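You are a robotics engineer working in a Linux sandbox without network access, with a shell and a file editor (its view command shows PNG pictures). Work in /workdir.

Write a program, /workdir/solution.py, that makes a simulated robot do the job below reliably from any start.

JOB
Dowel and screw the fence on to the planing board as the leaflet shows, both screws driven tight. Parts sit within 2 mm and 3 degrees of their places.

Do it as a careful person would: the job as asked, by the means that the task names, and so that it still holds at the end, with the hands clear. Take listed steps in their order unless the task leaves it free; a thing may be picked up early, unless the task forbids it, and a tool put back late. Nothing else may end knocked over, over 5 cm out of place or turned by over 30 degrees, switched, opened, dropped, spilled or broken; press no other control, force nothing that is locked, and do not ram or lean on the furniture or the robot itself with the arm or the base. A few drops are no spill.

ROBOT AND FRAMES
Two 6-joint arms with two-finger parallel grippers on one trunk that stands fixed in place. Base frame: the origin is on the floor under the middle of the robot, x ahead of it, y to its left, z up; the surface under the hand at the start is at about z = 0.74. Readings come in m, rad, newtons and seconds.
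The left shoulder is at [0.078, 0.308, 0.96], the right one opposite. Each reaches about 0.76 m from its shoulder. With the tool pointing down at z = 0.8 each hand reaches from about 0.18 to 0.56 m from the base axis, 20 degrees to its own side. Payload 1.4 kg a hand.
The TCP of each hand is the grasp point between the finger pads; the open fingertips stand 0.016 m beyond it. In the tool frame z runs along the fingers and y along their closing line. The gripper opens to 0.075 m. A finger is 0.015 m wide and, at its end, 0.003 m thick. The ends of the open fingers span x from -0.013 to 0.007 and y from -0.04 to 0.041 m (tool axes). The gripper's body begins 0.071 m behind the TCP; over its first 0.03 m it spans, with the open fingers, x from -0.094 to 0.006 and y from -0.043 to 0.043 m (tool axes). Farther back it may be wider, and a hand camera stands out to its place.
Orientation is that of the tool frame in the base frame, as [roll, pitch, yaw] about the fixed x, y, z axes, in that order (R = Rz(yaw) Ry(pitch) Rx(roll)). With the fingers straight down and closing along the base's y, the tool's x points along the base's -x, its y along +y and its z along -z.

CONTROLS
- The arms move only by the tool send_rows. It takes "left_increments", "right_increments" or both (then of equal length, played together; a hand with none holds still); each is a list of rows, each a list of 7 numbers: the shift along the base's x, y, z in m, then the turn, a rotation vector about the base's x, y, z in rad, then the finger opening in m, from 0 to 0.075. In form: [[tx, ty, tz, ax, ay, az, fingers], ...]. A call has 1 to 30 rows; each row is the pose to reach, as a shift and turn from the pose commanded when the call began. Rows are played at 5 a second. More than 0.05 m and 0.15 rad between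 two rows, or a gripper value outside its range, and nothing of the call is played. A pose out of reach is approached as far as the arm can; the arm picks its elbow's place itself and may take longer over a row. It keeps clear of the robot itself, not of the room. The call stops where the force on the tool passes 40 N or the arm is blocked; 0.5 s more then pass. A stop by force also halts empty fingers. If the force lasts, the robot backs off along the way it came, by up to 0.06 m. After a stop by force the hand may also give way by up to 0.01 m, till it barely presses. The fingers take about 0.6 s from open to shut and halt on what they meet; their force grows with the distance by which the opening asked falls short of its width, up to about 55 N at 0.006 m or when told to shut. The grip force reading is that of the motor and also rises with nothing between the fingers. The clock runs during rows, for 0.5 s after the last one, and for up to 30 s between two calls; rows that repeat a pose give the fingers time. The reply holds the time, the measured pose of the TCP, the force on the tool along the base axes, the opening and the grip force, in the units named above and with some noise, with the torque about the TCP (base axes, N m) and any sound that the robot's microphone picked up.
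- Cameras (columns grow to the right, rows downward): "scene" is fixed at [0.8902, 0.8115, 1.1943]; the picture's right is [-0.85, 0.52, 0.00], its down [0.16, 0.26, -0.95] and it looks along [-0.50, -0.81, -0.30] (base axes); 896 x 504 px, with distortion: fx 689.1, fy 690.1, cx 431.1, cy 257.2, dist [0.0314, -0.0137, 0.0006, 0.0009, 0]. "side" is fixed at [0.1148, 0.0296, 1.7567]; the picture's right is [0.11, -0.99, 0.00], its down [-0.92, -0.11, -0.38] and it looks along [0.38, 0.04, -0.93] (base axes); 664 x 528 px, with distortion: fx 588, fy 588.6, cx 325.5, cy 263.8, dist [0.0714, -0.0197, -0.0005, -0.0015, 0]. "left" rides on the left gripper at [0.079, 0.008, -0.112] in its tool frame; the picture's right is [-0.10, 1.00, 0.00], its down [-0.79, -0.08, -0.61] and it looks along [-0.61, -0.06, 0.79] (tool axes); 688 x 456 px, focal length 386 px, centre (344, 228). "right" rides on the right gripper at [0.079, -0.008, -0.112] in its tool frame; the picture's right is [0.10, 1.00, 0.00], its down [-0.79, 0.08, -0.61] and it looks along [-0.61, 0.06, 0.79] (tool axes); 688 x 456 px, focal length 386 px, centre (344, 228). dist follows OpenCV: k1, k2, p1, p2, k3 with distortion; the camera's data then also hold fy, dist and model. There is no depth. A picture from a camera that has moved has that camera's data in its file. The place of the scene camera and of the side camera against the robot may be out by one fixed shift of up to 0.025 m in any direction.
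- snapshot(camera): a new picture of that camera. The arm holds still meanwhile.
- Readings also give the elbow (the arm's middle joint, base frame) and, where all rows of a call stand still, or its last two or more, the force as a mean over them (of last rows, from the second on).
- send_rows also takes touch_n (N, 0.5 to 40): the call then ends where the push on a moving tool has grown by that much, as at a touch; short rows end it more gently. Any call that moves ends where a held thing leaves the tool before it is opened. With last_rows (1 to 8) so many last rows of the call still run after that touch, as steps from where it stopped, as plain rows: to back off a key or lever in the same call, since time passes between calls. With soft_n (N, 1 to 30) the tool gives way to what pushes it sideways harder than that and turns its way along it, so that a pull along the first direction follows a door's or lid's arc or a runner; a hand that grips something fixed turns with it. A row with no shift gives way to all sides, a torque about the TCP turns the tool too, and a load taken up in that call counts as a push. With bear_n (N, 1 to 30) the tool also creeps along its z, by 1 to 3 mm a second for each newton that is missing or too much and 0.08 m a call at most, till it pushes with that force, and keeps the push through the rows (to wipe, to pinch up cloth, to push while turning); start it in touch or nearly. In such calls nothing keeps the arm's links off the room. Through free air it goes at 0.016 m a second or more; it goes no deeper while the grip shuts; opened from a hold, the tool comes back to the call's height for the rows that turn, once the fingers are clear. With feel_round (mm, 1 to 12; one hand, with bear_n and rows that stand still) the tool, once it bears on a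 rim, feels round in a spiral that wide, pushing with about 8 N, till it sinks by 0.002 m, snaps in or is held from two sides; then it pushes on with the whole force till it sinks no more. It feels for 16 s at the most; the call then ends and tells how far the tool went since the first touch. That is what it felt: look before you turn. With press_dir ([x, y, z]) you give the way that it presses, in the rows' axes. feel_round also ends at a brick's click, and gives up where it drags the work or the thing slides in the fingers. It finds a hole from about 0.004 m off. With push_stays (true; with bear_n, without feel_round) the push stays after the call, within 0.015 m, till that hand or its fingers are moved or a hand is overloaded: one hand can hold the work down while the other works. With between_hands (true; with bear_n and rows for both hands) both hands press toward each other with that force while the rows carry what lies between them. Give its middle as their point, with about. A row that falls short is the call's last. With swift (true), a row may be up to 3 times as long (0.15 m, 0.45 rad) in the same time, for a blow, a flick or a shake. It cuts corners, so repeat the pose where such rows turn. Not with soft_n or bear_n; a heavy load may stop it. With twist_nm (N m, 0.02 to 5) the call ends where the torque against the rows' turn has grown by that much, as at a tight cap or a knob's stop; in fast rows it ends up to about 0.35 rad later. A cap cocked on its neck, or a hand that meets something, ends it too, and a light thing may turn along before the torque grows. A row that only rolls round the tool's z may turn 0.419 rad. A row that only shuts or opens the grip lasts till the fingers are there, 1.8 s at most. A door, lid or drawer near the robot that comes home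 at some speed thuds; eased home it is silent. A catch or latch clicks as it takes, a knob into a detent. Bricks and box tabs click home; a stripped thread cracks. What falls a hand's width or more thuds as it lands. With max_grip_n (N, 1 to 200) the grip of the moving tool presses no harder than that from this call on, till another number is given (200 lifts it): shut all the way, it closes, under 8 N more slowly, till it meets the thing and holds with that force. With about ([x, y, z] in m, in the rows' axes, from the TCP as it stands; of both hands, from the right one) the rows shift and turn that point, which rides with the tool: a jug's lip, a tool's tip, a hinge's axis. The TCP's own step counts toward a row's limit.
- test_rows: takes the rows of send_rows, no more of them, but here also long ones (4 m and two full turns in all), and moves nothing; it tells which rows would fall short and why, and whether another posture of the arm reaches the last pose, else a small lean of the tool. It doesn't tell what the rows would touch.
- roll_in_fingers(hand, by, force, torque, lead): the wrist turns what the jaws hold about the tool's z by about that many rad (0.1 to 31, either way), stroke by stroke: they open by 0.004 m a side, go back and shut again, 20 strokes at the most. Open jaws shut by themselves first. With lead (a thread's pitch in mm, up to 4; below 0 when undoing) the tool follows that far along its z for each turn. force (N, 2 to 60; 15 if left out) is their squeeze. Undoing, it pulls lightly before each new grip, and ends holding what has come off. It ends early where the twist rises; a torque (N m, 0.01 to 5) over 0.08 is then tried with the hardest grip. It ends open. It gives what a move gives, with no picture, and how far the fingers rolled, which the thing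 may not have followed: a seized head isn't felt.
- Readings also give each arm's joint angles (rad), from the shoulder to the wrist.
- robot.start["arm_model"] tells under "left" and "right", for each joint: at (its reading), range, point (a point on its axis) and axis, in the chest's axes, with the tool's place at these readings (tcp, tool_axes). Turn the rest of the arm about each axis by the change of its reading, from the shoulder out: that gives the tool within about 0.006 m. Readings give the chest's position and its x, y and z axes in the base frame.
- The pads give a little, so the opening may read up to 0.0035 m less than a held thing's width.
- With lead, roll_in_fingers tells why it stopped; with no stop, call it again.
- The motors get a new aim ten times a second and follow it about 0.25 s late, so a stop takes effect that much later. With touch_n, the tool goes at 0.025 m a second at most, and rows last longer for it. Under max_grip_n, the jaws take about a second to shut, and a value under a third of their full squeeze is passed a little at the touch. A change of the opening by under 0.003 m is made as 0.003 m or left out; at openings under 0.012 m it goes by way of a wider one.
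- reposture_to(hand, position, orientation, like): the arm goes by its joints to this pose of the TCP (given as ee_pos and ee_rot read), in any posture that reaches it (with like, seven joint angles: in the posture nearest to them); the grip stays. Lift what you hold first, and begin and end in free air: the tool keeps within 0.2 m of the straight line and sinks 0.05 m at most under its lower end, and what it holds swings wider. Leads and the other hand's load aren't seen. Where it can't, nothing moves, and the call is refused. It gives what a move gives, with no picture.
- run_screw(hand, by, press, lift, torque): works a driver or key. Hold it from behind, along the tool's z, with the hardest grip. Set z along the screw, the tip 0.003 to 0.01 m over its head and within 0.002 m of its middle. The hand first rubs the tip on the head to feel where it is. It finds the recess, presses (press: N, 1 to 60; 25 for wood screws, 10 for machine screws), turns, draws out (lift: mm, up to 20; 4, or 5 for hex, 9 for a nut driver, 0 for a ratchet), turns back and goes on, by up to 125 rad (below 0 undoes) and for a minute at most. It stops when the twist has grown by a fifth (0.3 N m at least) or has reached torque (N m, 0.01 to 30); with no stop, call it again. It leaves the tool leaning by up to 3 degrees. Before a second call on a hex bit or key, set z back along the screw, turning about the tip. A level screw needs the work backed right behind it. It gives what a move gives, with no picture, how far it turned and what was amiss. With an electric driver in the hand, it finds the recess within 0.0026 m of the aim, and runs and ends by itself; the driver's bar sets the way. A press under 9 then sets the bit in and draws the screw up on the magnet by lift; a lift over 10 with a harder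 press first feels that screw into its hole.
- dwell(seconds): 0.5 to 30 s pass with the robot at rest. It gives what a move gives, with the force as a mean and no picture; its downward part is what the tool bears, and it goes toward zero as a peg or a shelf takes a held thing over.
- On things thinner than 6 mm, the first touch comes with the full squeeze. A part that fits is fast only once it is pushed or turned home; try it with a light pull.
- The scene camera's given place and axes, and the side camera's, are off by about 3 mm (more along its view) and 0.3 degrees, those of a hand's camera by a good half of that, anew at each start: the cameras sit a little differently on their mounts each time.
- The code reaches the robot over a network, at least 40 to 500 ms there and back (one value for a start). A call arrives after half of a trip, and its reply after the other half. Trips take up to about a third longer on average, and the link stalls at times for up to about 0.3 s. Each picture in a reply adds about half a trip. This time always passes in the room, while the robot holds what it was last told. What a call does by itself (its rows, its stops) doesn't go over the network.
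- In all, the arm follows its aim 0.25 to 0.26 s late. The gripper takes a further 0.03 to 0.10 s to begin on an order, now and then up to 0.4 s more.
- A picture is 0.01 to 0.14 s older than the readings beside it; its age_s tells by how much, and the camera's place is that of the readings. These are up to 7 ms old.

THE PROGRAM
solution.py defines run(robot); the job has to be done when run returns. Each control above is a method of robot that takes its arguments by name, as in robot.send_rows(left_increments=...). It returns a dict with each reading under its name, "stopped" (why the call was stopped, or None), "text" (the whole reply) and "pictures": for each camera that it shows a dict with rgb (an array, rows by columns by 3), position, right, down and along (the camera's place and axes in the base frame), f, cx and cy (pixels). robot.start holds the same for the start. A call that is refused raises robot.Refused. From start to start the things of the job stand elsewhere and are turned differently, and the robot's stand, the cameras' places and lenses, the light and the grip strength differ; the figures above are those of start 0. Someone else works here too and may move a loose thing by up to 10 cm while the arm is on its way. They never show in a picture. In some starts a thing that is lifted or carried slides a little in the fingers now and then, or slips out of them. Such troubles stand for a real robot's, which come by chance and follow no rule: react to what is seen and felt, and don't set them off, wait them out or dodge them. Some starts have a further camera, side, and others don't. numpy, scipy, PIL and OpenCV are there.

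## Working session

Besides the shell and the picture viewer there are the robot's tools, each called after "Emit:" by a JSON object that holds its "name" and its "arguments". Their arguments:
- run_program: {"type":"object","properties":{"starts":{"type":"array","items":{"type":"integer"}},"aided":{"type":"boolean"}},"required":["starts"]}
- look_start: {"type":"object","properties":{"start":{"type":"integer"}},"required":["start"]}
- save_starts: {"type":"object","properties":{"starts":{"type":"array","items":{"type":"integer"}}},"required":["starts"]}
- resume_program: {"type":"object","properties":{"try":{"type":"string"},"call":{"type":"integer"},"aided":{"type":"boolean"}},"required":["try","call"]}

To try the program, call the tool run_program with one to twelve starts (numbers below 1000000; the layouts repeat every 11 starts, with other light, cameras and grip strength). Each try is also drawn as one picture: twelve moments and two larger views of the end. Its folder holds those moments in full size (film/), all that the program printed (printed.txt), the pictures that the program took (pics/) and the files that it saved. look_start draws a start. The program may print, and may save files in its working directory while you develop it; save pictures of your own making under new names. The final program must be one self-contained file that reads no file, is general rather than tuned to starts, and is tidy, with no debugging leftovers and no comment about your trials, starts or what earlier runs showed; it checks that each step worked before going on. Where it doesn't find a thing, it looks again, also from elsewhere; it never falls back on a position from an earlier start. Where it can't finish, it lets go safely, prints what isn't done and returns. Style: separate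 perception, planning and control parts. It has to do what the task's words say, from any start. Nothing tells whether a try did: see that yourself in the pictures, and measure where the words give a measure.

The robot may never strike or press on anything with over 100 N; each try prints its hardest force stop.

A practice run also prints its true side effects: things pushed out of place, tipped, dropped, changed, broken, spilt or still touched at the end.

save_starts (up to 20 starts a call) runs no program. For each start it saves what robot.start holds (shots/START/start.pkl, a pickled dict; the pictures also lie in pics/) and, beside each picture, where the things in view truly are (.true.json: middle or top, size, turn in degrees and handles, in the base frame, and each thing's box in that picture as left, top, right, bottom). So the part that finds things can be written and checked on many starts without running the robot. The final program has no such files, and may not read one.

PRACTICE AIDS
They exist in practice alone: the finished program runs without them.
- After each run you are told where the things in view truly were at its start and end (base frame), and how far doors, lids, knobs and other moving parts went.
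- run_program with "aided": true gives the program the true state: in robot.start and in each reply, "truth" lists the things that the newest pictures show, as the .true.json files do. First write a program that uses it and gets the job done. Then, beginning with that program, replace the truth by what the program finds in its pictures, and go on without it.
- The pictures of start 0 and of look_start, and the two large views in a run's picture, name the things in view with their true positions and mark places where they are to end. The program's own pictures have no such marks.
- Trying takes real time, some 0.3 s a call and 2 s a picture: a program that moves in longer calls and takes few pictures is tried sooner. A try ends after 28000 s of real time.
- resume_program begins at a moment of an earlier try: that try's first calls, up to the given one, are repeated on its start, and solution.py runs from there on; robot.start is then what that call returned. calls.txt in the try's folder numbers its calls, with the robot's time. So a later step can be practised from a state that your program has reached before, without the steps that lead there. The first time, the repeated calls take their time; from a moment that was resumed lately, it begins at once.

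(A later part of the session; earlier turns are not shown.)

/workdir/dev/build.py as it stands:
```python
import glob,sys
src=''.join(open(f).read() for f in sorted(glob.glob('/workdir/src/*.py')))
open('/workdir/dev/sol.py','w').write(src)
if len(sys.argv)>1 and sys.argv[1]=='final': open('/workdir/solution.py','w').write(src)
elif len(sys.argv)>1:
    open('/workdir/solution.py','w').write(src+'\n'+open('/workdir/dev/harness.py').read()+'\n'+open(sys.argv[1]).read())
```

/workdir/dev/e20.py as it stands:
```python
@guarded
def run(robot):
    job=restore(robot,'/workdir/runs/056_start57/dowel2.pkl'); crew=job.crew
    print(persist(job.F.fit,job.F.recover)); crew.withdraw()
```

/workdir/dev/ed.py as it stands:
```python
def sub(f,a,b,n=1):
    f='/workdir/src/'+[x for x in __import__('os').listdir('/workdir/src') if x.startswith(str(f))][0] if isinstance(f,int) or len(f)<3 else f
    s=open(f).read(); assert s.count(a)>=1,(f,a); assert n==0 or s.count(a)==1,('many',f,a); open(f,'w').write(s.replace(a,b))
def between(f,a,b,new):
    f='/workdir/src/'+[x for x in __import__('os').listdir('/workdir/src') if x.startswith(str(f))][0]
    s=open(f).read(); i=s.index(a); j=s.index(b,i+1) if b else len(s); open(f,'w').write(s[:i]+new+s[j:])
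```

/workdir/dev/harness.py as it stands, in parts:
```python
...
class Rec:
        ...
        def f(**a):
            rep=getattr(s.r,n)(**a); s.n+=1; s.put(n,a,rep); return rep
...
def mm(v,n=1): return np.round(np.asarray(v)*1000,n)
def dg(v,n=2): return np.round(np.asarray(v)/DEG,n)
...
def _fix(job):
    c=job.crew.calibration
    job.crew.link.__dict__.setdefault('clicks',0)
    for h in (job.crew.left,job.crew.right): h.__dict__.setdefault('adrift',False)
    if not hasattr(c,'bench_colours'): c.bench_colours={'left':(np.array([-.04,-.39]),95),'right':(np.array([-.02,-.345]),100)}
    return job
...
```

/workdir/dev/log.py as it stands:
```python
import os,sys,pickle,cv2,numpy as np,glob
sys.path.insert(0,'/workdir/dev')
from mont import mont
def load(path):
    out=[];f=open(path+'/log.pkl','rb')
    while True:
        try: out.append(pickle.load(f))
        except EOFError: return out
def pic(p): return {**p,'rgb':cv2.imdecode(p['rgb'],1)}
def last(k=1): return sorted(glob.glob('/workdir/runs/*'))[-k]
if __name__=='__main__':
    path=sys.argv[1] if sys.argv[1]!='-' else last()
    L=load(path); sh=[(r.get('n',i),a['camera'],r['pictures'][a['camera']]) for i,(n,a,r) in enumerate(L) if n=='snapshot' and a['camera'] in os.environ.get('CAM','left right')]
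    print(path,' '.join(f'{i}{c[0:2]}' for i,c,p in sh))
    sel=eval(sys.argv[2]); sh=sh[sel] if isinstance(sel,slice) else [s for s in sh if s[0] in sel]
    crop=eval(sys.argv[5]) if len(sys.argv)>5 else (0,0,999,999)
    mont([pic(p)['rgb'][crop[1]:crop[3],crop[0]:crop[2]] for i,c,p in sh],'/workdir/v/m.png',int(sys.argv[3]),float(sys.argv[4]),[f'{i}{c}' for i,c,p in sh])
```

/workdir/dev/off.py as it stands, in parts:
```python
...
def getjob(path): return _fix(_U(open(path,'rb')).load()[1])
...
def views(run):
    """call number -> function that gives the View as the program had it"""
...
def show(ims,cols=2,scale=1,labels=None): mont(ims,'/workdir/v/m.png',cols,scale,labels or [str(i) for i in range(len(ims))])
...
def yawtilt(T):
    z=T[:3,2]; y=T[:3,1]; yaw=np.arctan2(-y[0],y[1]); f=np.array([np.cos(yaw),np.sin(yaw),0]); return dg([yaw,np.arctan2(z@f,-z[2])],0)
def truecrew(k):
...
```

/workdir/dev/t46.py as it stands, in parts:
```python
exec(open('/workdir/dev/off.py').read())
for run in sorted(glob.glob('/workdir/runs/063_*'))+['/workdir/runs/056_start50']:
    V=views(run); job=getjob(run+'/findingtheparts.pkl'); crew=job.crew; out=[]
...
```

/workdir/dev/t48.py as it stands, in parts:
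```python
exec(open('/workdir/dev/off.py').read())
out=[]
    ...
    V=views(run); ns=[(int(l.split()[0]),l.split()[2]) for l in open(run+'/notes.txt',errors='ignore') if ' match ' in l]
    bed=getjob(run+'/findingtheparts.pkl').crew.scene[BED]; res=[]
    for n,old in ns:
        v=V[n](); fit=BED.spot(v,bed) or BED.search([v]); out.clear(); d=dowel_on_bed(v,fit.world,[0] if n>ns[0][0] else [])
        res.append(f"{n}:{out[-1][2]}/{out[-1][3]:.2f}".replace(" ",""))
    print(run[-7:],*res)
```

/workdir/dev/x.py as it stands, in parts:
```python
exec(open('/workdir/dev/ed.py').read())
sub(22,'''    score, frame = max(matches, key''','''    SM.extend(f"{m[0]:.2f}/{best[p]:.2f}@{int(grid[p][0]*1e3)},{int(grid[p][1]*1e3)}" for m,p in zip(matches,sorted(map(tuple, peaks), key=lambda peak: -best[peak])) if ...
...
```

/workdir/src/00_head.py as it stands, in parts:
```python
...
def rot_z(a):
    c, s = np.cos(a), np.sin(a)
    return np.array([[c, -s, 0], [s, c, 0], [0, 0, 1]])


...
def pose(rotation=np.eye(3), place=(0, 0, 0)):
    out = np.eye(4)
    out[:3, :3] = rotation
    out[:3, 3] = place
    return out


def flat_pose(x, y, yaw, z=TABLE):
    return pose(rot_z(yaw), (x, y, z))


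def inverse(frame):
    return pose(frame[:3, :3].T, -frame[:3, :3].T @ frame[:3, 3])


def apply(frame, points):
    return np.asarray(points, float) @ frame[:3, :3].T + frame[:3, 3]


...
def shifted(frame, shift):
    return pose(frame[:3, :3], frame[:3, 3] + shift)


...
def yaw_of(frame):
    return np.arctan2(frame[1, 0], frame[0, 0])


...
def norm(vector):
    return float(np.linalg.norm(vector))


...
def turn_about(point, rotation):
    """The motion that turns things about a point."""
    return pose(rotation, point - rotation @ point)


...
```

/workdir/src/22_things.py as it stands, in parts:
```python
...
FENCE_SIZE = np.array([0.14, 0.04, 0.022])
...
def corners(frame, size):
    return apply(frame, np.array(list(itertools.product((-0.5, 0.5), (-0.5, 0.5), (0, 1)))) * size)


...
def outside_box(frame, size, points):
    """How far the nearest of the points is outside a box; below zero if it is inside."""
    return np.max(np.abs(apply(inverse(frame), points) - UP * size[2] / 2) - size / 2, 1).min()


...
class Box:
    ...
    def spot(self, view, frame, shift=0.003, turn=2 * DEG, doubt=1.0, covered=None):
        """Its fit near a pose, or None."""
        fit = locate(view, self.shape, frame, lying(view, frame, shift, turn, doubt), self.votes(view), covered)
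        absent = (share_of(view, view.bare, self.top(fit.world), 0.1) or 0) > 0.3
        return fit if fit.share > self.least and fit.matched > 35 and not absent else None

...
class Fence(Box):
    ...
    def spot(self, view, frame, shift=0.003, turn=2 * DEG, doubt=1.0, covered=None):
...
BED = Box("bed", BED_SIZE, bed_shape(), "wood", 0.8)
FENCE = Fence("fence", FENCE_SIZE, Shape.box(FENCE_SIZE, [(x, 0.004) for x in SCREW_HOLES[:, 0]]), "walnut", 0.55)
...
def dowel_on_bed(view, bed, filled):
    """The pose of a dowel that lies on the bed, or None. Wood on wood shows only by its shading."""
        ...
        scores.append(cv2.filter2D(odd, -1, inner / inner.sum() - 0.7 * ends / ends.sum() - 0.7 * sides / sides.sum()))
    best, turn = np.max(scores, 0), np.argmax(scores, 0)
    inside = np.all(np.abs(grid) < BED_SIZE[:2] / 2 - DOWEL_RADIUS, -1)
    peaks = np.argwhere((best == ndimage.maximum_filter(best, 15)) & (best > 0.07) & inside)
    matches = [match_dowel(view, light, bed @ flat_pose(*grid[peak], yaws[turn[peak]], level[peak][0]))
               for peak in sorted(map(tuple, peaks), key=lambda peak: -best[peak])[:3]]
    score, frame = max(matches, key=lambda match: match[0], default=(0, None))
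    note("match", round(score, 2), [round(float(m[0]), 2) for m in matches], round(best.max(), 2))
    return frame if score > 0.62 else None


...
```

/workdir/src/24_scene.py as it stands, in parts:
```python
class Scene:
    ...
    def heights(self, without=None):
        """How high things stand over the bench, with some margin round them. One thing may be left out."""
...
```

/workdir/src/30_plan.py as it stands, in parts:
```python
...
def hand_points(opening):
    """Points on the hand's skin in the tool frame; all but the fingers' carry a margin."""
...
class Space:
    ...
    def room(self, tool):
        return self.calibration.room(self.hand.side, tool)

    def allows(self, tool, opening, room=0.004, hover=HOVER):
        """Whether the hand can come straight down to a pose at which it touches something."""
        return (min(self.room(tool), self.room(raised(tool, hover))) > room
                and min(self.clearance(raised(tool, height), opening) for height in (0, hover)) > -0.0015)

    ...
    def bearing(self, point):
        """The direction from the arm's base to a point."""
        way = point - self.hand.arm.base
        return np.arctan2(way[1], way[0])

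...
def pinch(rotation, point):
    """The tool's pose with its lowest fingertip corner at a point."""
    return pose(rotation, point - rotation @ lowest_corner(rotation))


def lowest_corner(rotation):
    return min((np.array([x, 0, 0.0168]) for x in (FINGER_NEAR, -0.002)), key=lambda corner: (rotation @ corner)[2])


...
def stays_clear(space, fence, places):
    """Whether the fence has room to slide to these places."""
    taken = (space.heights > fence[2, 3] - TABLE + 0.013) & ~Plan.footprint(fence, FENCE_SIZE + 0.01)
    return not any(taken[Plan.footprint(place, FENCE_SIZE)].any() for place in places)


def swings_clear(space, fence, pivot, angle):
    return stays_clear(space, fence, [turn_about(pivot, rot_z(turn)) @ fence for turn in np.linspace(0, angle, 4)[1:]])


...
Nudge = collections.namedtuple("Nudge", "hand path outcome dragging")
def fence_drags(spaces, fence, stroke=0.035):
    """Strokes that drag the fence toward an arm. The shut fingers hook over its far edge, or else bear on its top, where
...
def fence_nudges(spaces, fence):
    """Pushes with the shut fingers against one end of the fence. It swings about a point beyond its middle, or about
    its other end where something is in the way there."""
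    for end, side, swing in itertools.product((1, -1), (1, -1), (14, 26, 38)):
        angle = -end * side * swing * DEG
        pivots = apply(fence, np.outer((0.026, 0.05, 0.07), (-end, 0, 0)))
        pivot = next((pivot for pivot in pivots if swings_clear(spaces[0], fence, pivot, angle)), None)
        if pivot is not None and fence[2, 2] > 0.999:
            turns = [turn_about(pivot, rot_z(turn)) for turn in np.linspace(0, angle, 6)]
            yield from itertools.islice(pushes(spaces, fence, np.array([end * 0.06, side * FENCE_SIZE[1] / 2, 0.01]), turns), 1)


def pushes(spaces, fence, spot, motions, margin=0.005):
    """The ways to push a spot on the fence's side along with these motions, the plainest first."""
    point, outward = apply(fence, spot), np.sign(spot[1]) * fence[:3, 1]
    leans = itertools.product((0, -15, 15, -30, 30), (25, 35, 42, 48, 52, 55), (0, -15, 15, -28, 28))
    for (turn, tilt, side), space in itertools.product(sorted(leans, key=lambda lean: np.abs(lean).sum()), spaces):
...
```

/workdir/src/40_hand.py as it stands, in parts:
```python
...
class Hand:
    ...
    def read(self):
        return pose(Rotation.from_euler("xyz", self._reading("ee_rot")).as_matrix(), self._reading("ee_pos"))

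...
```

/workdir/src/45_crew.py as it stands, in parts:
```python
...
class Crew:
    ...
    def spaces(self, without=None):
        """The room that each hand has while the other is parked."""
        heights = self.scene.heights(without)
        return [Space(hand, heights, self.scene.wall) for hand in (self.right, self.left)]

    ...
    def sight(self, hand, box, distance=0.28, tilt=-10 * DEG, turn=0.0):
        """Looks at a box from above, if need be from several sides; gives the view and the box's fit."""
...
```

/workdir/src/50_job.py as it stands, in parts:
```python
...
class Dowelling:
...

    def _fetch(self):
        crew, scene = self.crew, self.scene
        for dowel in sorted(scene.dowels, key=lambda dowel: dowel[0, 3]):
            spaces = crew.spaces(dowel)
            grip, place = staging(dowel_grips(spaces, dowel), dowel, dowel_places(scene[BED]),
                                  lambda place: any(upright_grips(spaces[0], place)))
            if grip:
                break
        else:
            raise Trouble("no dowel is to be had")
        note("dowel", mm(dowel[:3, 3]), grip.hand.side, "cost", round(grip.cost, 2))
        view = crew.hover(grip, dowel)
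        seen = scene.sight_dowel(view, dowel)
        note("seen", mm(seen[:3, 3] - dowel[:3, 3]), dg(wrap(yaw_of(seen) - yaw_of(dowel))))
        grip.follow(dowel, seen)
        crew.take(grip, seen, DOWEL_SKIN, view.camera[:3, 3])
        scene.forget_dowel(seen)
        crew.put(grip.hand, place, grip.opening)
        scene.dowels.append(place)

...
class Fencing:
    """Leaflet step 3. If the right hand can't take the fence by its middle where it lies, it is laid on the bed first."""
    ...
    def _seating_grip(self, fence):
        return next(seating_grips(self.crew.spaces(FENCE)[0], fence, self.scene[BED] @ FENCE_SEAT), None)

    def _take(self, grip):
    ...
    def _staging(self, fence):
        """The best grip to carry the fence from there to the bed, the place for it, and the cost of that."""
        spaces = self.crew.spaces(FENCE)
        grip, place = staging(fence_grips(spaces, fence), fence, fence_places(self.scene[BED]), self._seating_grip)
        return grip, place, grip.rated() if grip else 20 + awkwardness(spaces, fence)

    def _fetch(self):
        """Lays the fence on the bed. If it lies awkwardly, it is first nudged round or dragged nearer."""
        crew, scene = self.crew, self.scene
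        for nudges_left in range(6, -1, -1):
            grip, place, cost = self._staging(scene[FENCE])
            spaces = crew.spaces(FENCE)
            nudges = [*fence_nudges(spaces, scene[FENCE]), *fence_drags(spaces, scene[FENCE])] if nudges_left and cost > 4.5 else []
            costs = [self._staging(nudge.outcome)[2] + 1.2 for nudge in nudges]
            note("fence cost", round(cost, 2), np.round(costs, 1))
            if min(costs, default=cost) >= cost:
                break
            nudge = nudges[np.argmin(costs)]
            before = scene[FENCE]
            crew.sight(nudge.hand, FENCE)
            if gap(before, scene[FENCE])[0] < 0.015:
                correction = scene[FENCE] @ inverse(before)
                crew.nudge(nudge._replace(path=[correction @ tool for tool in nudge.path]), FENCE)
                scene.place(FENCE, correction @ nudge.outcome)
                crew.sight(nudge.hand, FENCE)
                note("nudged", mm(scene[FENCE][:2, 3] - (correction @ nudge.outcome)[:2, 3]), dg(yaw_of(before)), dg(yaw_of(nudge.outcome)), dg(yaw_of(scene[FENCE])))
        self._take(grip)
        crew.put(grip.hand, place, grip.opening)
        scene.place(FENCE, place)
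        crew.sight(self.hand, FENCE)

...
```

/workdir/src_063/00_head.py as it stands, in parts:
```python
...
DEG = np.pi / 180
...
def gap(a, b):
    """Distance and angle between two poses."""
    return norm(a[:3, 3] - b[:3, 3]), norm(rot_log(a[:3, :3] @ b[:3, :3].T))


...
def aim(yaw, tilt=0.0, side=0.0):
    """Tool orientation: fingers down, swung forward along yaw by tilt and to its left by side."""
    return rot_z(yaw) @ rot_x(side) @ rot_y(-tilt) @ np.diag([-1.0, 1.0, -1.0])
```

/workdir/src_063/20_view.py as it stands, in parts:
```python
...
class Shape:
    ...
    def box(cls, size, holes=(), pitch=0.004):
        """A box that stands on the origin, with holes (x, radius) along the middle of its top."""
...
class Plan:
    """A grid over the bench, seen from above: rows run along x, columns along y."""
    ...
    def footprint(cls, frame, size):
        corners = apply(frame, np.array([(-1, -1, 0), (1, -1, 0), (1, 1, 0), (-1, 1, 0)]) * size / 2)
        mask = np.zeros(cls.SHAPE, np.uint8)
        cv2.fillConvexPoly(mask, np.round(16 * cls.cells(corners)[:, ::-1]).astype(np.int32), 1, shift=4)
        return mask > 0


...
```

```bash
cd /workdir; cat > dev/t49.py <<'EOF'
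exec(open('/workdir/dev/off.py').read())
out=[]
def note(*a): out.append(a)
for run in sorted(glob.glob('/workdir/runs/063_*')):
    V=views(run); job=getjob(run+'/findingtheparts.pkl'); bed=job.crew.scene[BED]; res=[]
    for n in [n for n in V if n<32]:
        v=V[n](cal=job.crew.calibration)
        if v.side!='right' or norm(v.camera[:3,3]-bed[:3,3])>.33: continue
        fit=BED.spot(v,bed)
        if not fit: continue
        out.clear(); d=dowel_on_bed(v,fit.world,[])
        res.append(f"{n}:{out[-1][2]}/{out[-1][3]:.2f}".replace(" ",""))
    print(run[-7:],*res)
EOF
time python3 dev/t49.py
```

```text
start58 13:[0.34]/0.11 15:[0.37,0.33,0.39]/0.10
start59 13:[]/0.06 15:[]/0.08
start60 13:[]/0.07 15:[]/0.19 17:[0.18]/0.11
start61 31:[]/0.05
start62 13:[0.48]/0.11 15:[0.38,0.09]/0.21
start63 13:[]/0.07 15:[0.1,0.34]/0.21 17:[0.12]/0.09
start64 15:[0.11,0.52,0.15]/0.28 17:[0.15]/0.09 19:[]/0.04
start65 10:[]/0.02 12:[0.47]/0.12 16:[0.16,0.16]/0.12
start66 13:[0.28]/0.08 15:[]/0.08
start67 13:[]/0.04 15:[0.38,0.42,0.19]/0.12
start68 15:[0.59]/0.19
real	0m8.581s
user	0m8.591s
sys	0m0.176s
```

```bash
cd /workdir; sed -i 's/return frame if score > 0.62 else None/return frame if score > 0.64 else None/' src/22_things.py
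grep -a -A12 "TROUBLE" runs/063_start68/notes.txt | head -40; grep -n "class Plan" -A40 src/20_view.py | head -80
cat > dev/t50.py <<'EOF'
exec(open('/workdir/dev/off.py').read())
def plan(crew,F,verbose=False):
    S=crew.scene; out=[]
    if F._seating_grip(S[FENCE]): return 'direct'
    for left in range(8,-1,-1):
        grip,place,cost=F._staging(S[FENCE]); sp=crew.spaces(FENCE)
        N=[*fence_nudges(sp,S[FENCE]),*fence_drags(sp,S[FENCE])] if left and cost>4.5 else []
        C=[F._staging(n.outcome)[2]+1.2 for n in N]
        if verbose: print(round(cost,1),[(n.hand.side[0],n.dragging,mm(n.outcome[:2,3],0).tolist(),float(dg(yaw_of(n.outcome),0)),round(c,1)) for n,c in zip(N,C)])
        if min(C,default=cost)>=cost: break
        n=N[np.argmin(C)]; out.append(f"{cost:.1f}{'D' if n.dragging else 'N'}{n.hand.side[0]}{mm(gap(n.outcome,S[FENCE])[0],0):.0f}"); S.place(FENCE,n.outcome)
    return ' '.join(out)+(' OK ' if grip else ' FAIL ')+str(round(cost,1))
if __name__=='__main__' and len(sys.argv)==1:
    job=getjob('/workdir/runs/063_start68/dowel2.pkl'); crew=job.crew; S=crew.scene
    S.filled={0:.014,1:.014}; S.wall=-.6
    for h in (crew.left,crew.right): h.missed=[]
    print(mm(S[BED][:2,3]),dg(yaw_of(S[BED])),mm(S[FENCE][:2,3]),dg(yaw_of(S[FENCE])))
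    print(plan(crew,job.F,True))
    H=S.heights(); im=cv2.applyColorMap((np.clip(H/.06,0,1)*255).astype(np.uint8),cv2.COLORMAP_JET)[...,::-1]
    show([cv2.resize(im,None,fx=2,fy=2,interpolation=0)],1)
EOF
time python3 dev/t50.py
```

```text
319 TROUBLE the fence can't be taken _take:2341 < _fetch:2378 < fit:2323 < persist:2738
329 fence cost 29.96 []
329 TROUBLE the fence can't be taken _take:2341 < _fetch:2378 < fit:2323 < persist:2738
339 fence cost 30.01 []
339 TROUBLE the fence can't be taken _take:2341 < _fetch:2378 < fit:2323 < persist:2738
349 fence cost 29.92 []
349 TROUBLE the fence can't be taken _take:2341 < _fetch:2378 < fit:2323 < persist:2738
359 fence cost 30.15 [31.2]
359 TROUBLE the fence can't be taken _take:2341 < _fetch:2378 < fit:2323 < persist:2738
359 CHECKPOINT thefence
359 clock 578.9 ['the fence']
359 CHECKPOINT screw1
359 clock 578.9 ['the fence', 'screw 1']
359 CHECKPOINT screw2
359 clock 578.9 ['the fence', 'screw 1', 'screw 2']
311:class Plan:
312-    """A grid over the bench, seen from above: rows run along x, columns along y."""
313-
314-    CELL = 0.0025
315-    CORNER = np.array([0.15, -0.6])
316-    SHAPE = (320, 460)
317-
318-    @classmethod
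319-    def places(cls, cells):
320-        return cls.CORNER + cls.CELL * np.asarray(cells)
321-
322-    @classmethod
323-    def cells(cls, points):
324-        return (np.asarray(points)[..., :2] - cls.CORNER) / cls.CELL
325-
326-    @classmethod
327-    def warp(cls, view, image, height):
328-        """What an image of the view shows on the level at that height; zero where it shows nothing."""
329-        level = np.array([[0, cls.CELL, cls.CORNER[0]], [cls.CELL, 0, cls.CORNER[1]], [0, 0, height], [0, 0, 1]])
330-        lens = np.array([[view.focal, 0, view.centre[0]], [0, view.focal, view.centre[1]], [0, 0, 1]])
331-        matrix = lens @ inverse(view.camera)[:3] @ level
332-        rows, columns = np.ogrid[:cls.SHAPE[0], :cls.SHAPE[1]]
333-        ahead = matrix[2, 0] * columns + matrix[2, 1] * rows + matrix[2, 2] > 0.02
334-        return ahead * cv2.warpPerspective(image.astype(np.float32), matrix, cls.SHAPE[::-1],
335-                                           flags=cv2.INTER_LINEAR | cv2.WARP_INVERSE_MAP)
336-
337-    @classmethod
338-    def footprint(cls, frame, size):
339-        corners = apply(frame, np.array([(-1, -1, 0), (1, -1, 0), (1, 1, 0), (-1, 1, 0)]) * size / 2)
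340-        mask = np.zeros(cls.SHAPE, np.uint8)
341-        cv2.fillConvexPoly(mask, np.round(16 * cls.cells(corners)[:, ::-1]).astype(np.int32), 1, shift=4)
342-        return mask > 0
343-
344-
345-def search_box(views, votes, size, count, height=TABLE):
346-    """The likeliest places for a box that lies at that height. Votes gives a view's pixels for (1) and against (-1)."""
347-    levels = [Plan.warp(view, votes(view), height + size[2]) for view in views]
348-    against = np.min(levels, 0)
349-    evidence = np.where(against < -0.5, against, np.max(levels, 0))[::2, ::2].astype(np.float32)
350-    cell, ring = 2 * Plan.CELL, 0.015
351-    half = int((np.hypot(*size[:2]) / 2 + 2 * ring) / cell)
[527.6 -60.6] -1.74 [663.5 -40.2] 83.15
29.9 []
 FAIL 29.9
real	0m2.039s
user	0m2.182s
sys	0m0.056s
```

View /workdir/v/m.png

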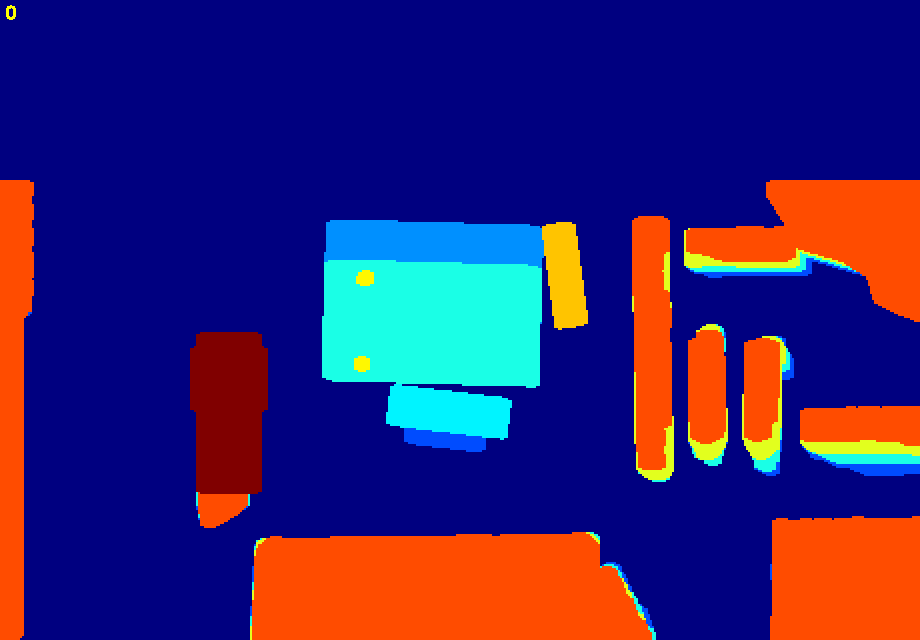

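```bash
cd /workdir; cat > /tmp/p.py <<'EOF'
exec(open('/workdir/dev/ed.py').read())
sub(30,"""            yield from itertools.islice(pushes(spaces, fence, np.array([end * 0.06, side * FENCE_SIZE[1] / 2, 0.01]), turns), 1)


def pushes(spaces, fence, spot, motions, margin=0.005):
    \"\"\"The ways to push a spot on the fence's side along with these motions, the plainest first.\"\"\"
    point, outward = apply(fence, spot), np.sign(spot[1]) * fence[:3, 1]
""","""            spot = apply(fence, (end * 0.06, side * FENCE_SIZE[1] / 2, 0.01))
            yield from itertools.islice(pushes(spaces, fence, spot, side * fence[:3, 1], turns), 1)


def fence_slides(spaces, fence):
    \"\"\"Pushes against one end face, which get the fence out of a tight spot.\"\"\"
    for end, stroke in itertools.product((1, -1), (0.04, 0.07)):
        slides = [pose(place=-end * way * fence[:3, 0]) for way in np.linspace(0, stroke, 6)]
        if fence[2, 2] > 0.999 and stays_clear(spaces[0], fence, [slides[-1] @ fence]):
            spot = apply(fence, (end * FENCE_SIZE[0] / 2, 0, 0.01))
            yield from itertools.islice(pushes(spaces, fence, spot, end * fence[:3, 0], slides), 1)


def pushes(spaces, fence, point, outward, motions, margin=0.005):
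    \"\"\"The ways to push a point on one of the fence's faces along with these motions, the plainest first.\"\"\"
""")
between(50,"    def _fetch(self):\n        \"\"\"Lays the fence","        self._take(grip)\n",'''    def _prospect(self, fence):
        """The cost of getting the fence to the bed from there, and the nudge that helps most toward that, if any does."""
        spaces, options = self.crew.spaces(FENCE), [(self._staging(fence)[2], None)]
        if options[0][0] > 4.5:
            nudges = [*fence_nudges(spaces, fence), *fence_drags(spaces, fence)]
            options += [(self._staging(nudge.outcome)[2] + 1.2, nudge) for nudge in nudges]
        note("fence cost", np.round([o[0] for o in options], 1))
        return min(options, key=lambda option: option[0])

    def _next_nudge(self, fence):
        _, nudge = self._prospect(fence)
        if nudge is None and self._staging(fence)[0] is None:
            slides = fence_slides(self.crew.spaces(FENCE), fence)
            return min(slides, key=lambda slide: self._prospect(slide.outcome)[0], default=None)
        return nudge

    def _fetch(self):
        """Lays the fence on the bed. If it lies awkwardly, it is first nudged round, dragged nearer or slid along."""
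        crew, scene = self.crew, self.scene
        for _ in range(7):
            before = scene[FENCE]
            nudge = self._next_nudge(before)
            if nudge is None:
                break
            crew.sight(nudge.hand, FENCE)
            if gap(before, scene[FENCE])[0] < 0.015:
                correction = scene[FENCE] @ inverse(before)
                crew.nudge(nudge._replace(path=[correction @ tool for tool in nudge.path]), FENCE)
                scene.place(FENCE, correction @ nudge.outcome)
                crew.sight(nudge.hand, FENCE)
                note("nudged", mm(scene[FENCE][:2, 3] - (correction @ nudge.outcome)[:2, 3]), dg(yaw_of(before)), dg(yaw_of(nudge.outcome)), dg(yaw_of(scene[FENCE])))
        grip, place, _ = self._staging(scene[FENCE])
''')
EOF
python3 /tmp/p.py; sed -n '/def _staging/,/def _seat(/p' src/50_job.py
cat > dev/t50.py <<'EOF'
exec(open('/workdir/dev/off.py').read())
def note(*a): pass
def plan(crew,F):
    S=crew.scene; out=[]
    if F._seating_grip(S[FENCE]): return 'direct'
    for left in range(10):
        n=F._next_nudge(S[FENCE])
        if n is None: break
        d,a=gap(n.outcome,S[FENCE])
        out.append(f"{'D' if n.dragging else 'N' if a>.01 else 'S'}{n.hand.side[0]}{mm(d,0):.0f}"); S.place(FENCE,n.outcome)
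    grip,place,cost=F._staging(S[FENCE])
    return ' '.join(out)+(' OK ' if grip else ' FAIL ')+str(round(cost,1))
if len(sys.argv)==1:
    job=getjob('/workdir/runs/063_start68/dowel2.pkl'); crew=job.crew; S=crew.scene
    S.filled={0:.014,1:.014}; S.wall=-.6
    for h in (crew.left,crew.right): h.missed=[]
    print(plan(crew,job.F),mm(S[FENCE][:2,3]),dg(yaw_of(S[FENCE])))
else:
  rng=np.random.default_rng(int(sys.argv[1])); box={'bed':BED,'fence':FENCE}[sys.argv[3]]
  for it in range(int(sys.argv[2])):
    k=int(rng.integers(11)); crew=truecrew(k); S=crew.scene; S.wall=-.48 if k==6 else -.6; S.dowels=[]; F=Fencing(crew); f0=S[box]
    S.frames[box.name]=None; H=S.heights(); 
    for _ in range(50):
        a=rng.uniform(0,6.3); d=rng.uniform(.04,.085); f=flat_pose(f0[0,3]+d*np.cos(a),f0[1,3]+d*np.sin(a),yaw_of(f0)+rng.uniform(-.25,.25))
        if f[0,3]<.8 and not (H[Plan.footprint(f,box.size+.004)]>.01).any(): break
    else: continue
    S.place(box,f); S.filled={0:.014,1:.014}; t0=time.time()
    print(k,mm(f[:2,3],0),dg(yaw_of(f),0),plan(crew,F),'t',round(time.time()-t0),flush=True)
EOF
time python3 dev/t50.py
```

```text
    def _staging(self, fence):
        """The best grip to carry the fence from there to the bed, the place for it, and the cost of that."""
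        spaces = self.crew.spaces(FENCE)
        grip, place = staging(fence_grips(spaces, fence), fence, fence_places(self.scene[BED]), self._seating_grip)
        return grip, place, grip.rated() if grip else 20 + awkwardness(spaces, fence)

    def _prospect(self, fence):
        """The cost of getting the fence to the bed from there, and the nudge that helps most toward that, if any does."""
        spaces, options = self.crew.spaces(FENCE), [(self._staging(fence)[2], None)]
        if options[0][0] > 4.5:
            nudges = [*fence_nudges(spaces, fence), *fence_drags(spaces, fence)]
            options += [(self._staging(nudge.outcome)[2] + 1.2, nudge) for nudge in nudges]
        note("fence cost", np.round([o[0] for o in options], 1))
        return min(options, key=lambda option: option[0])

    def _next_nudge(self, fence):
        _, nudge = self._prospect(fence)
        if nudge is None and self._staging(fence)[0] is None:
            slides = fence_slides(self.crew.spaces(FENCE), fence)
            return min(slides, key=lambda slide: self._prospect(slide.outcome)[0], default=None)
        return nudge

    def _fetch(self):
        """Lays the fence on the bed. If it lies awkwardly, it is first nudged round, dragged nearer or slid along."""
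        crew, scene = self.crew, self.scene
        for _ in range(7):
            before = scene[FENCE]
            nudge = self._next_nudge(before)
            if nudge is None:
                break
            crew.sight(nudge.hand, FENCE)
            if gap(before, scene[FENCE])[0] < 0.015:
                correction = scene[FENCE] @ inverse(before)
                crew.nudge(nudge._replace(path=[correction @ tool for tool in nudge.path]), FENCE)
                scene.place(FENCE, correction @ nudge.outcome)
                crew.sight(nudge.hand, FENCE)
                note("nudged", mm(scene[FENCE][:2, 3] - (correction @ nudge.outcome)[:2, 3]), dg(yaw_of(before)), dg(yaw_of(nudge.outcome)), dg(yaw_of(scene[FENCE])))
        grip, place, _ = self._staging(scene[FENCE])
        self._take(grip)
        crew.put(grip.hand, place, grip.opening)
        scene.place(FENCE, place)
        crew.sight(self.hand, FENCE)

    def _seat(self):
Sl40 Sr40 Sl40 Sr40 Sl40 Sr40 Sl40 Sr40 Sl40 Sr40 FAIL 29.9 [663.5 -40.2] 83.15
real	1m17.627s
user	1m17.309s
sys	0m0.455s
```

```bash
cd /workdir; cat > dev/t51.py <<'EOF'
exec(open('/workdir/dev/off.py').read())
job=getjob('/workdir/runs/063_start68/dowel2.pkl'); crew=job.crew; S=crew.scene; F=job.F
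S.filled={0:.014,1:.014}; S.wall=-.6
for h in (crew.left,crew.right): h.missed=[]
f=S[FENCE]; sp=crew.spaces(FENCE)
for s in fence_slides(sp,f): print(s.hand.side,mm(s.outcome[:2,3]),yawtilt(s.path[0]),F._prospect(s.outcome)[0])
for d in (-.12,-.1,-.07,-.04,.04,.07,.1,.12):
    g=f@pose(place=(d,0,0)); print(d,stays_clear(sp[0],f,[g]),F._prospect(g)[0],[(n.hand.side[0],mm(n.outcome[:2,3],0).tolist(),float(dg(yaw_of(n.outcome),0))) for n in fence_nudges(sp,g)])
EOF
time python3 dev/t51.py
```

```text
  note fence cost [27.7]
left [658.7 -80. ] [ 6. 46.] 27.691246134698233
  note fence cost [28.]
left [ 655.1 -109.7] [ 6. 46.] 27.990621138890774
  note fence cost [32.7 32.9]
right [668.2  -0.5] [18. 42.] 32.67538168125301
  note fence cost [33.3 35.2 35.4 34.7]
right [671.8  29.3] [18. 42.] 33.27588973088298
  note fence cost [28.5 31.5 31.5 31.7]
-0.12 False 28.51641027555044 [('r', [661.0, -159.0], 97.0), ('r', [672.0, -157.0], 109.0), ('r', [694.0, -150.0], 121.0)]
  note fence cost [28.3]
-0.1 False 28.302187427776772 []
  note fence cost [28.]
-0.07 True 27.990621138890774 []
  note fence cost [27.7]
-0.04 True 27.691246134698233 []
  note fence cost [32.7 32.9]
0.04 True 32.67538168125301 [('l', [674.0, -2.0], 69.0)]
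  note fence cost [33.3 35.2 35.4 34.7]
0.07 True 33.27588973088298 [('l', [678.0, 28.0], 69.0), ('l', [693.0, 22.0], 57.0), ('l', [701.0, 15.0], 45.0)]
  note fence cost [32.4 36.2 35.7 30.9 28.8]
0.1 True 28.770182896631063 [('l', [682.0, 58.0], 69.0), ('l', [686.0, 55.0], 57.0), ('l', [669.0, 59.0], 97.0), ('l', [664.0, 58.0], 109.0)]
  note fence cost [31.9 35.4 34.8]
0.12 True 31.855371259705855 [('l', [684.0, 77.0], 69.0), ('l', [689.0, 75.0], 57.0)]
real	0m32.423s
user	0m32.390s
sys	0m0.192s
```

```bash
cd /workdir; cat > dev/t51.py <<'EOF'
exec(open('/workdir/dev/off.py').read())
def note(*a): pass
job=getjob('/workdir/runs/063_start68/dowel2.pkl'); crew=job.crew; S=crew.scene; F=job.F
S.filled={0:.014,1:.014}; S.wall=-.6
for h in (crew.left,crew.right): h.missed=[]
f=S[FENCE]; sp=crew.spaces(FENCE)
print('gap',mm(apply(inverse(S[BED]),corners(f,FENCE_SIZE))[:,0]-.095))
for dx in (0,.005,.01,.015,.02,.03):
  g=shifted(f,np.array([dx,0,0])); res=[]
  for h,m in ((.01,.005),(.015,.005),(.015,.003),(.017,.003)):
    end=side=1; pivot=apply(g,(-.07,0,0)); turns=[turn_about(pivot,rot_z(t)) for t in np.linspace(0,-26*DEG,6)]
    n=next(pushes(sp,g,apply(g,(.06,.02,h)),g[:3,1],turns,m),None); res.append(n and (n.hand.side,yawtilt(n.path[0]).tolist()))
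  print(dx,res)
for px in (.026,.05,.07):
  for a in (14,26,38,50):
    g=turn_about(apply(f,(-px,0,0)),rot_z(-a*DEG))@f; print(px,a,swings_clear(sp[0],f,apply(f,(-px,0,0)),-a*DEG),mm(g[:2,3]),round(F._staging(g)[2],1),round(F._prospect(g)[0],1))
EOF
time python3 dev/t51.py; grep -n "FINGER" src/10_arm.py src/20_view.py | head
```

```text
gap [53.9 53.9 14.  14.  66.3 66.3 26.5 26.5]
0 [None, None, None, ('left', [5.0, 52.0])]
0.005 [None, None, None, ('left', [5.0, 52.0])]
0.01 [None, None, None, ('left', [5.0, 52.0])]
0.015 [None, None, None, None]
0.02 [None, None, None, None]
0.03 [None, None, None, None]
0.026 14 False [669.6 -41.8] 29.0 7.1
0.026 26 False [674.5 -44.2] 28.1 6.0
0.026 38 False [678.7 -47.6] 27.1 27.1
0.026 50 False [682.1 -51.8] 4.3 4.3
0.05 14 True [675.3 -43.2] 29.7 7.3
0.05 26 True [684.6 -47.9] 7.6 5.1
0.05 38 True [692.8 -54.4] 4.7 4.7
0.05 50 True [699.4 -62.5] 3.6 3.6
0.07 14 True [680.  -44.3] 7.9 7.9
0.07 26 True [693.1 -50.9] 5.5 5.5
0.07 38 True [704.5 -60.1] 4.4 4.4
0.07 50 True [713.7 -71.5] 4.1 4.1
src/10_arm.py:7:FINGER = np.array([[0.0175, 0.0014, 0.003], [0.0160, 0.0028, -0.002], [-0.009, 0.006, -0.026],
src/10_arm.py:9:FINGER_NEAR = 0.0065
src/10_arm.py:10:FINGERTIP = np.array([FINGER_NEAR, 0.0, 0.016])
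src/10_arm.py:11:FINGER_END = np.array([0.004, 0.0, 0.0175])
src/10_arm.py:208:                tip = apply(inverse(given @ twist_exp(terms[side][self.MOUNT])), FINGERTIP)
src/20_view.py:74:        mask = self.outline(self.project_held(list(itertools.product((-0.094, FINGER_NEAR), (-0.046, 0.046), (-0.09, PALM)))))
src/20_view.py:76:            for slab in zip(FINGER, FINGER[1:]):
src/20_view.py:78:                           for z, thick, far in slab for x in (far, FINGER_NEAR) for y in (0, thick)]
real	0m28.149s
user	0m28.155s
sys	0m0.184s
```

```bash
cd /workdir; sed -n '/^def pushes/,/^def fence_places/p' src/30_plan.py; cat > dev/t52.py <<'EOF'
exec(open('/workdir/dev/off.py').read())
def note(*a): pass
job=getjob('/workdir/runs/063_start68/dowel2.pkl'); crew=job.crew; S=crew.scene; F=job.F
S.filled={0:.014,1:.014}; S.wall=-.6
for h in (crew.left,crew.right): h.missed=[]
f=S[FENCE]; sp=crew.spaces(FENCE)
def pushes(spaces, fence, point, outward, motions, margin=0.005):
    leans = [(turn,tilt,side,0) for turn,tilt,side in itertools.product((0, -15, 15, -30, 30), (25, 35, 42, 48, 52, 55), (0, -15, 15, -28, 28))]+[(0,t,0,r) for t in (42,48,54,60) for r in (-90,90,-70,70,-45,45)]
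    for (turn, tilt, side,roll), space in itertools.product(sorted(leans, key=lambda lean: np.abs(lean).sum()), spaces):
        rotation = aim(space.bearing(point) + turn * DEG, tilt * DEG, side * DEG)@rot_z(roll*DEG)
        starts = (pinch(rotation, point + back * outward) for back in np.arange(margin, 0.035, 0.002))
        start = next((tool for tool in starts if space.room(tool) < 0
                      or outside_box(fence, FENCE_SIZE, apply(tool, hand_points(0))) > margin), None)
        if start is not None:
            contact = apply(start, lowest_corner(rotation)) - margin * outward
            path = [start] + [pinch(rotation, apply(motion, contact)) for motion in motions]
            if all(space.allows(tool, 0, 0.006) for tool in path):
                yield space.hand.side[0],turn,tilt,side,roll
for dx in (-.01,-.005,0,.005,.01,.02,.03):
  g=shifted(f,np.array([dx,0,0])); res=[]
  for a in (14,26):
   for h,m in ((.01,.005),(.016,.005),(.016,.003)):
    end=side=1; pivot=apply(g,(-.07,0,0)); turns=[turn_about(pivot,rot_z(t)) for t in np.linspace(0,-a*DEG,6)]
    n=next(pushes(sp,g,apply(g,(.06,.02,h)),g[:3,1],turns,m),None); res.append(n)
  print(dx,res)
EOF
time python3 dev/t52.py
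```

```text
def pushes(spaces, fence, point, outward, motions, margin=0.005):
    """The ways to push a point on one of the fence's faces along with these motions, the plainest first."""
    leans = itertools.product((0, -15, 15, -30, 30), (25, 35, 42, 48, 52, 55), (0, -15, 15, -28, 28))
    for (turn, tilt, side), space in itertools.product(sorted(leans, key=lambda lean: np.abs(lean).sum()), spaces):
        rotation = aim(space.bearing(point) + turn * DEG, tilt * DEG, side * DEG)
        starts = (pinch(rotation, point + back * outward) for back in np.arange(margin, 0.035, 0.002))
        start = next((tool for tool in starts if space.room(tool) < 0
                      or outside_box(fence, FENCE_SIZE, apply(tool, hand_points(0))) > margin), None)
        if start is not None:
            contact = apply(start, lowest_corner(rotation)) - margin * outward
            path = [start] + [pinch(rotation, apply(motion, contact)) for motion in motions]
            if all(space.allows(tool, 0, 0.006) for tool in path):
                yield Nudge(space.hand, path, motions[-1] @ fence, False)


def fence_places(bed):
-0.01 [None, None, None, None, None, None]
-0.005 [None, None, ('l', 15, 48, 0, 0), None, None, None]
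0 [None, ('l', 15, 48, 0, 0), ('l', 15, 48, 0, 0), None, ('l', 0, 54, 0, -45), ('l', 0, 54, 0, -45)]
0.005 [('l', 15, 48, 0, 0), ('l', 15, 48, 0, 0), ('l', 15, 48, 0, 0), None, ('l', 0, 54, 0, -45), ('l', 0, 54, 0, -45)]
0.01 [('l', 0, 48, 0, -45), ('l', 15, 48, -15, 0), ('l', 15, 48, -15, 0), ('l', 0, 48, 0, -90), ('l', 0, 54, 0, -45), ('l', 0, 54, 0, -45)]
0.02 [('l', 0, 48, 0, -45), ('l', 15, 48, -15, 0), ('l', 15, 48, -15, 0), None, None, None]
0.03 [('l', -30, 55, 15, 0), ('l', 0, 54, 0, -45), ('l', 0, 54, 0, -45), None, None, None]
real	0m6.783s
user	0m6.954s
sys	0m0.032s
```

```bash
cd /workdir; cat > /tmp/p.py <<'EOF'
exec(open('/workdir/dev/ed.py').read())
between(30,"def pushes(spaces, fence, point","def fence_places",'''def pushes(spaces, fence, spot, outward, motions, margin=0.005):
    """The ways to push the fence, over a spot on its foot, along with these motions; the plainest first."""
    leans = [*itertools.product((0, -15, 15, -30, 30), (25, 35, 42, 48, 52, 55), (0, -15, 15, -28, 28), [0]),
             *itertools.product([0], (48, 54), [0], (-45, 45, -90, 90))]
    leans.sort(key=lambda lean: np.abs(lean).sum())
    for height, (turn, tilt, side, roll), space in itertools.product((0.01, 0.016), leans, spaces):
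        point = apply(fence, (*spot, height))
        rotation = aim(space.bearing(point) + turn * DEG, tilt * DEG, side * DEG) @ rot_z(roll * DEG)
        starts = (pinch(rotation, point + back * outward) for back in np.arange(margin, 0.035, 0.002))
        start = next((tool for tool in starts if space.room(tool) < 0
                      or outside_box(fence, FENCE_SIZE, apply(tool, hand_points(0))) > margin), None)
        if start is not None:
            contact = apply(start, lowest_corner(rotation)) - margin * outward
            path = [start] + [pinch(rotation, apply(motion, contact)) for motion in motions]
            if all(space.allows(tool, 0, 0.006) for tool in path):
                yield Nudge(space.hand, path, motions[-1] @ fence, False)


''')
sub(30,"""            spot = apply(fence, (end * 0.06, side * FENCE_SIZE[1] / 2, 0.01))
""","""            spot = (end * 0.06, side * FENCE_SIZE[1] / 2)
""")
sub(30,"""            spot = apply(fence, (end * FENCE_SIZE[0] / 2, 0, 0.01))
            yield from itertools.islice(pushes(spaces, fence, spot, end * fence[:3, 0], slides), 1)""",
"""            yield from itertools.islice(pushes(spaces, fence, (end * FENCE_SIZE[0] / 2, 0), end * fence[:3, 0], slides), 1)""")
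EOF
python3 /tmp/p.py; time python3 dev/t50.py; (timeout 500 python3 dev/t50.py 1 60 bed > /tmp/mc_bed.txt 2>&1 &  timeout 500 python3 dev/t50.py 2 60 fence > /tmp/mc_f.txt 2>&1; wait); cat /tmp/mc_bed.txt; echo; cat /tmp/mc_f.txt
```

```text
Nr22 Nl12 OK 3.9 [694.  -55.7] 43.15
5 [ 378. -153.] -13.0  OK 2.0 t 2
5 [ 472. -145.] -7.0  OK 2.0 t 2
5 [ 382. -202.] -9.0  OK 2.0 t 2
2 [ 445. -165.] 5.0 Nr17 OK 2.1 t 12
8 [ 397. -135.] 6.0  OK 1.7 t 2
10 [ 477. -150.] -1.0  OK 1.3 t 2
7 [ 534. -128.] -2.0  OK 3.2 t 2
9 [512. -67.] 1.0 Nl12 OK 4.7 t 12
4 [ 456. -133.] 8.0  OK 1.5 t 2
9 [363. -62.] -7.0 Nl12 OK 4.7 t 12
6 [471. -24.] 3.0 Nl17 OK 2.2 t 11
6 [433. -32.] -9.0 Nl17 OK 2.1 t 12
5 [ 395. -231.] 7.0  OK 2.0 t 2
0 [ 398. -239.] 0.0  OK 2.2 t 2
10 [ 419. -150.] -6.0  OK 1.3 t 2
5 [ 369. -170.] 11.0  OK 2.0 t 2
7 [564. -98.] 12.0  OK 3.2 t 2
7 [ 495. -153.] 16.0  OK 3.2 t 2
10 [ 418. -191.] -11.0  OK 1.3 t 2
7 [ 502. -138.] 12.0  OK 3.2 t 2
8 [ 407. -139.] -4.0  OK 1.7 t 2
5 [ 391. -149.] 1.0  OK 2.0 t 2
0 [ 365. -179.] -1.0  OK 2.2 t 2
0 [ 501. -181.] 15.0  OK 2.2 t 2
2 [455. -68.] -9.0 Nr17 OK 2.1 t 13
6 [513.  -1.] 2.0 Nl33 Nl12 OK 4.0 t 11
0 [ 418. -209.] -4.0  OK 2.2 t 2
5 [ 404. -247.] -9.0  OK 2.0 t 2
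0 [ 495. -168.] -4.0  OK 2.2 t 2
10 [ 402. -205.] 2.0  OK 1.3 t 2
3 [ 533. -145.] -13.0  OK 3.5 t 2
10 [ 433. -157.] -8.0  OK 1.3 t 2
0 [ 444. -129.] -7.0  OK 2.4 t 2
2 [420. -94.] -3.0 Nr17 OK 2.0 t 13
7 [ 510. -124.] -8.0  OK 3.2 t 2
0 [ 488. -140.] 0.0  OK 2.4 t 2
5 [ 395. -167.] 13.0  OK 2.0 t 2
9 [ 411. -102.] -16.0 Nl12 OK 4.7 t 13
10 [ 518. -153.] -8.0  OK 1.3 t 2
5 [ 508. -173.] 9.0  OK 2.0 t 2
5 [ 400. -251.] -9.0  OK 2.0 t 2
10 [ 503. -185.] 2.0  OK 1.3 t 2
4 [ 510. -163.] -2.0  OK 1.5 t 2
7 [ 428. -107.] 4.0  OK 3.2 t 2
3 [ 421. -169.] -3.0  OK 3.5 t 2
4 [ 403. -208.] -3.0  OK 1.5 t 2
5 [ 472. -171.] -7.0  OK 2.0 t 2
4 [ 437. -150.] 8.0  OK 1.5 t 2
0 [ 489. -164.] -2.0  OK 2.2 t 2
0 [ 382. -218.] -2.0  OK 2.2 t 2
1 [ 407. -163.] -1.0  OK 3.6 t 2
3 [ 447. -143.] 6.0  OK 3.5 t 2
9 [ 399. -114.] -18.0 Nl12 OK 4.7 t 13
3 [ 517. -166.] 7.0  OK 3.5 t 2
3 [ 558. -161.] -12.0  OK 3.5 t 2
8 [ 403. -123.] 2.0  OK 1.7 t 2
10 [ 511. -155.] -7.0  OK 1.3 t 2
2 [ 442. -128.] -2.0 Nr17 OK 2.1 t 14
6 [491.  40.] 8.0 Nr17 OK 3.4 t 7
10 [ 450. -269.] -24.0  OK 2.3 t 2

9 [750. 189.] -50.0 Nl17 OK 3.2 t 7
2 [707. -27.] -92.0 Nr12 Nr17 OK 3.6 t 19
3 [655.  23.] 176.0  OK 3.0 t 1
6 [612.  74.] -78.0  OK 2.5 t 2
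9 [739. 190.] -39.0 Nl17 OK 2.8 t 7
8 [620.  45.] 169.0  OK 1.7 t 2
10 [632. -15.] 179.0  OK 3.0 t 2
2 [711. -87.] -88.0 Nr17 Nr17 OK 2.9 t 17
4 [604.  11.] -21.0  OK 2.3 t 2
5 [644.   1.] 1.0  OK 3.8 t 2
3 [685.  18.] 176.0  OK 3.7 t 2
9 [796. 159.] -35.0 Nl12 Dl28 OK 4.1 t 13
1 [729.  58.] 45.0 Nr17 Nl6 OK 3.8 t 16
1 [701.  38.] 61.0 Nr17 Nr17 OK 3.6 t 20
10 [630.  45.] -179.0  OK 2.3 t 2
6 [657. -18.] -95.0 Nr17 OK 2.5 t 14
5 [683.  20.] -23.0  OK 2.7 t 2
0 [698.  14.] 176.0  OK 3.9 t 2
2 [705. -43.] -105.0 Nr17 OK 3.7 t 10
0 [588.  39.] -176.0  OK 1.5 t 2
0 [709. -24.] 168.0  OK 4.7 t 9
3 [722.  95.] -176.0  OK 3.6 t 2
1 [718.   4.] 64.0 Nr17 Dr28 OK 3.7 t 18
7 [736. 128.] 9.0  OK 4.2 t 2
10 [646.  21.] -178.0  OK 3.4 t 2
0 [715.  42.] -177.0  OK 4.3 t 2
1 [684.  73.] 68.0 Nr17 Nr17 OK 2.6 t 16
7 [738.  86.] -1.0  OK 4.5 t 7
4 [558.  75.] -18.0  OK 0.9 t 2
7 [690. 148.] 8.0  OK 3.1 t 2
0 [621. -51.] -165.0  OK 1.6 t 2
10 [613.   1.] 160.0  OK 1.9 t 2
1 [693. -25.] 42.0  OK 4.2 t 2
0 [657. -50.] -167.0  OK 2.1 t 2
10 [568. -19.] 157.0  OK 2.0 t 2
2 [657. -87.] -91.0 Nr17 OK 3.0 t 10
5 [581.  65.] -17.0  OK 1.1 t 2
3 [623.  87.] 176.0  OK 2.1 t 2
2 [689.  24.] -94.0 Nl17 OK 3.5 t 15
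5 [627.  -6.] -17.0  OK 3.4 t 2
1 [718.  -3.] 47.0 Dr28 Dr28 OK 3.3 t 20
0 [672.  69.] -176.0  OK 2.3 t 2
8 [718.  69.] 173.0  OK 3.4 t 2
10 [630.   9.] 173.0  OK 3.4 t 2
1 [715.  24.] 46.0 Nr17 OK 4.6 t 19
2 [656.   2.] -106.0 Nl17 OK 3.3 t 8
9 [727. 141.] -31.0  OK 4.4 t 2
3 [727.  95.] 180.0  OK 4.1 t 2
3 [675.  28.] 179.0  OK 3.5 t 2
1 [721.  74.] 52.0 Nr17 Nl6 Dl28 OK 3.4 t 22
4 [638. -13.] -26.0  OK 2.4 t 2
7 [682.  67.] 7.0  OK 4.2 t 2
4 [577.  81.] -11.0  OK 1.0 t 2
2 [713.   8.] -92.0 Nr12 Nl17 OK 4.5 t 18
0 [581.  65.] -176.0  OK 1.2 t 2
4 [694.  23.] -23.0  OK 3.2 t 2
3 [626.  61.] -176.0  OK 1.9 t 2
7 [709. 157.] 18.0  OK 3.5 t 1
10 [637.  52.] 179.0  OK 3.2 t 1
8 [644.  18.] -170.0  OK 3.1 t 2
real	0m7.891s
user	0m7.999s
sys	0m0.064s
```

```bash
cd /workdir; cat > /tmp/p.py <<'EOF'
s=open('/workdir/dev/harness.py').read()
s=s.replace("""    if not hasattr(c,'bench_colours')""","""    for h in (job.crew.left,job.crew.right): h.__dict__.setdefault('missed',[])
    S=job.crew.scene; S.__dict__.setdefault('wall',-.6)
    if isinstance(S.filled,set): S.filled={k:.014 for k in S.filled}
    if hasattr(job,'D'): job.D.__dict__.setdefault('searches',0)
    if not hasattr(c,'bench_colours')""")
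open('/workdir/dev/harness.py','w').write(s)
EOF
python3 /tmp/p.py; grep -a CHECKPOINT runs/063_start68/notes.txt; sed -i 's#056_start57#063_start68#' dev/e20.py; python3 dev/build.py dev/e20.py; ls runs | tail -3
```

```text
30 CHECKPOINT findingtheparts
179 CHECKPOINT dowel1
319 CHECKPOINT dowel2
359 CHECKPOINT thefence
359 CHECKPOINT screw1
359 CHECKPOINT screw2
063_start67
063_start68
064_start65
```

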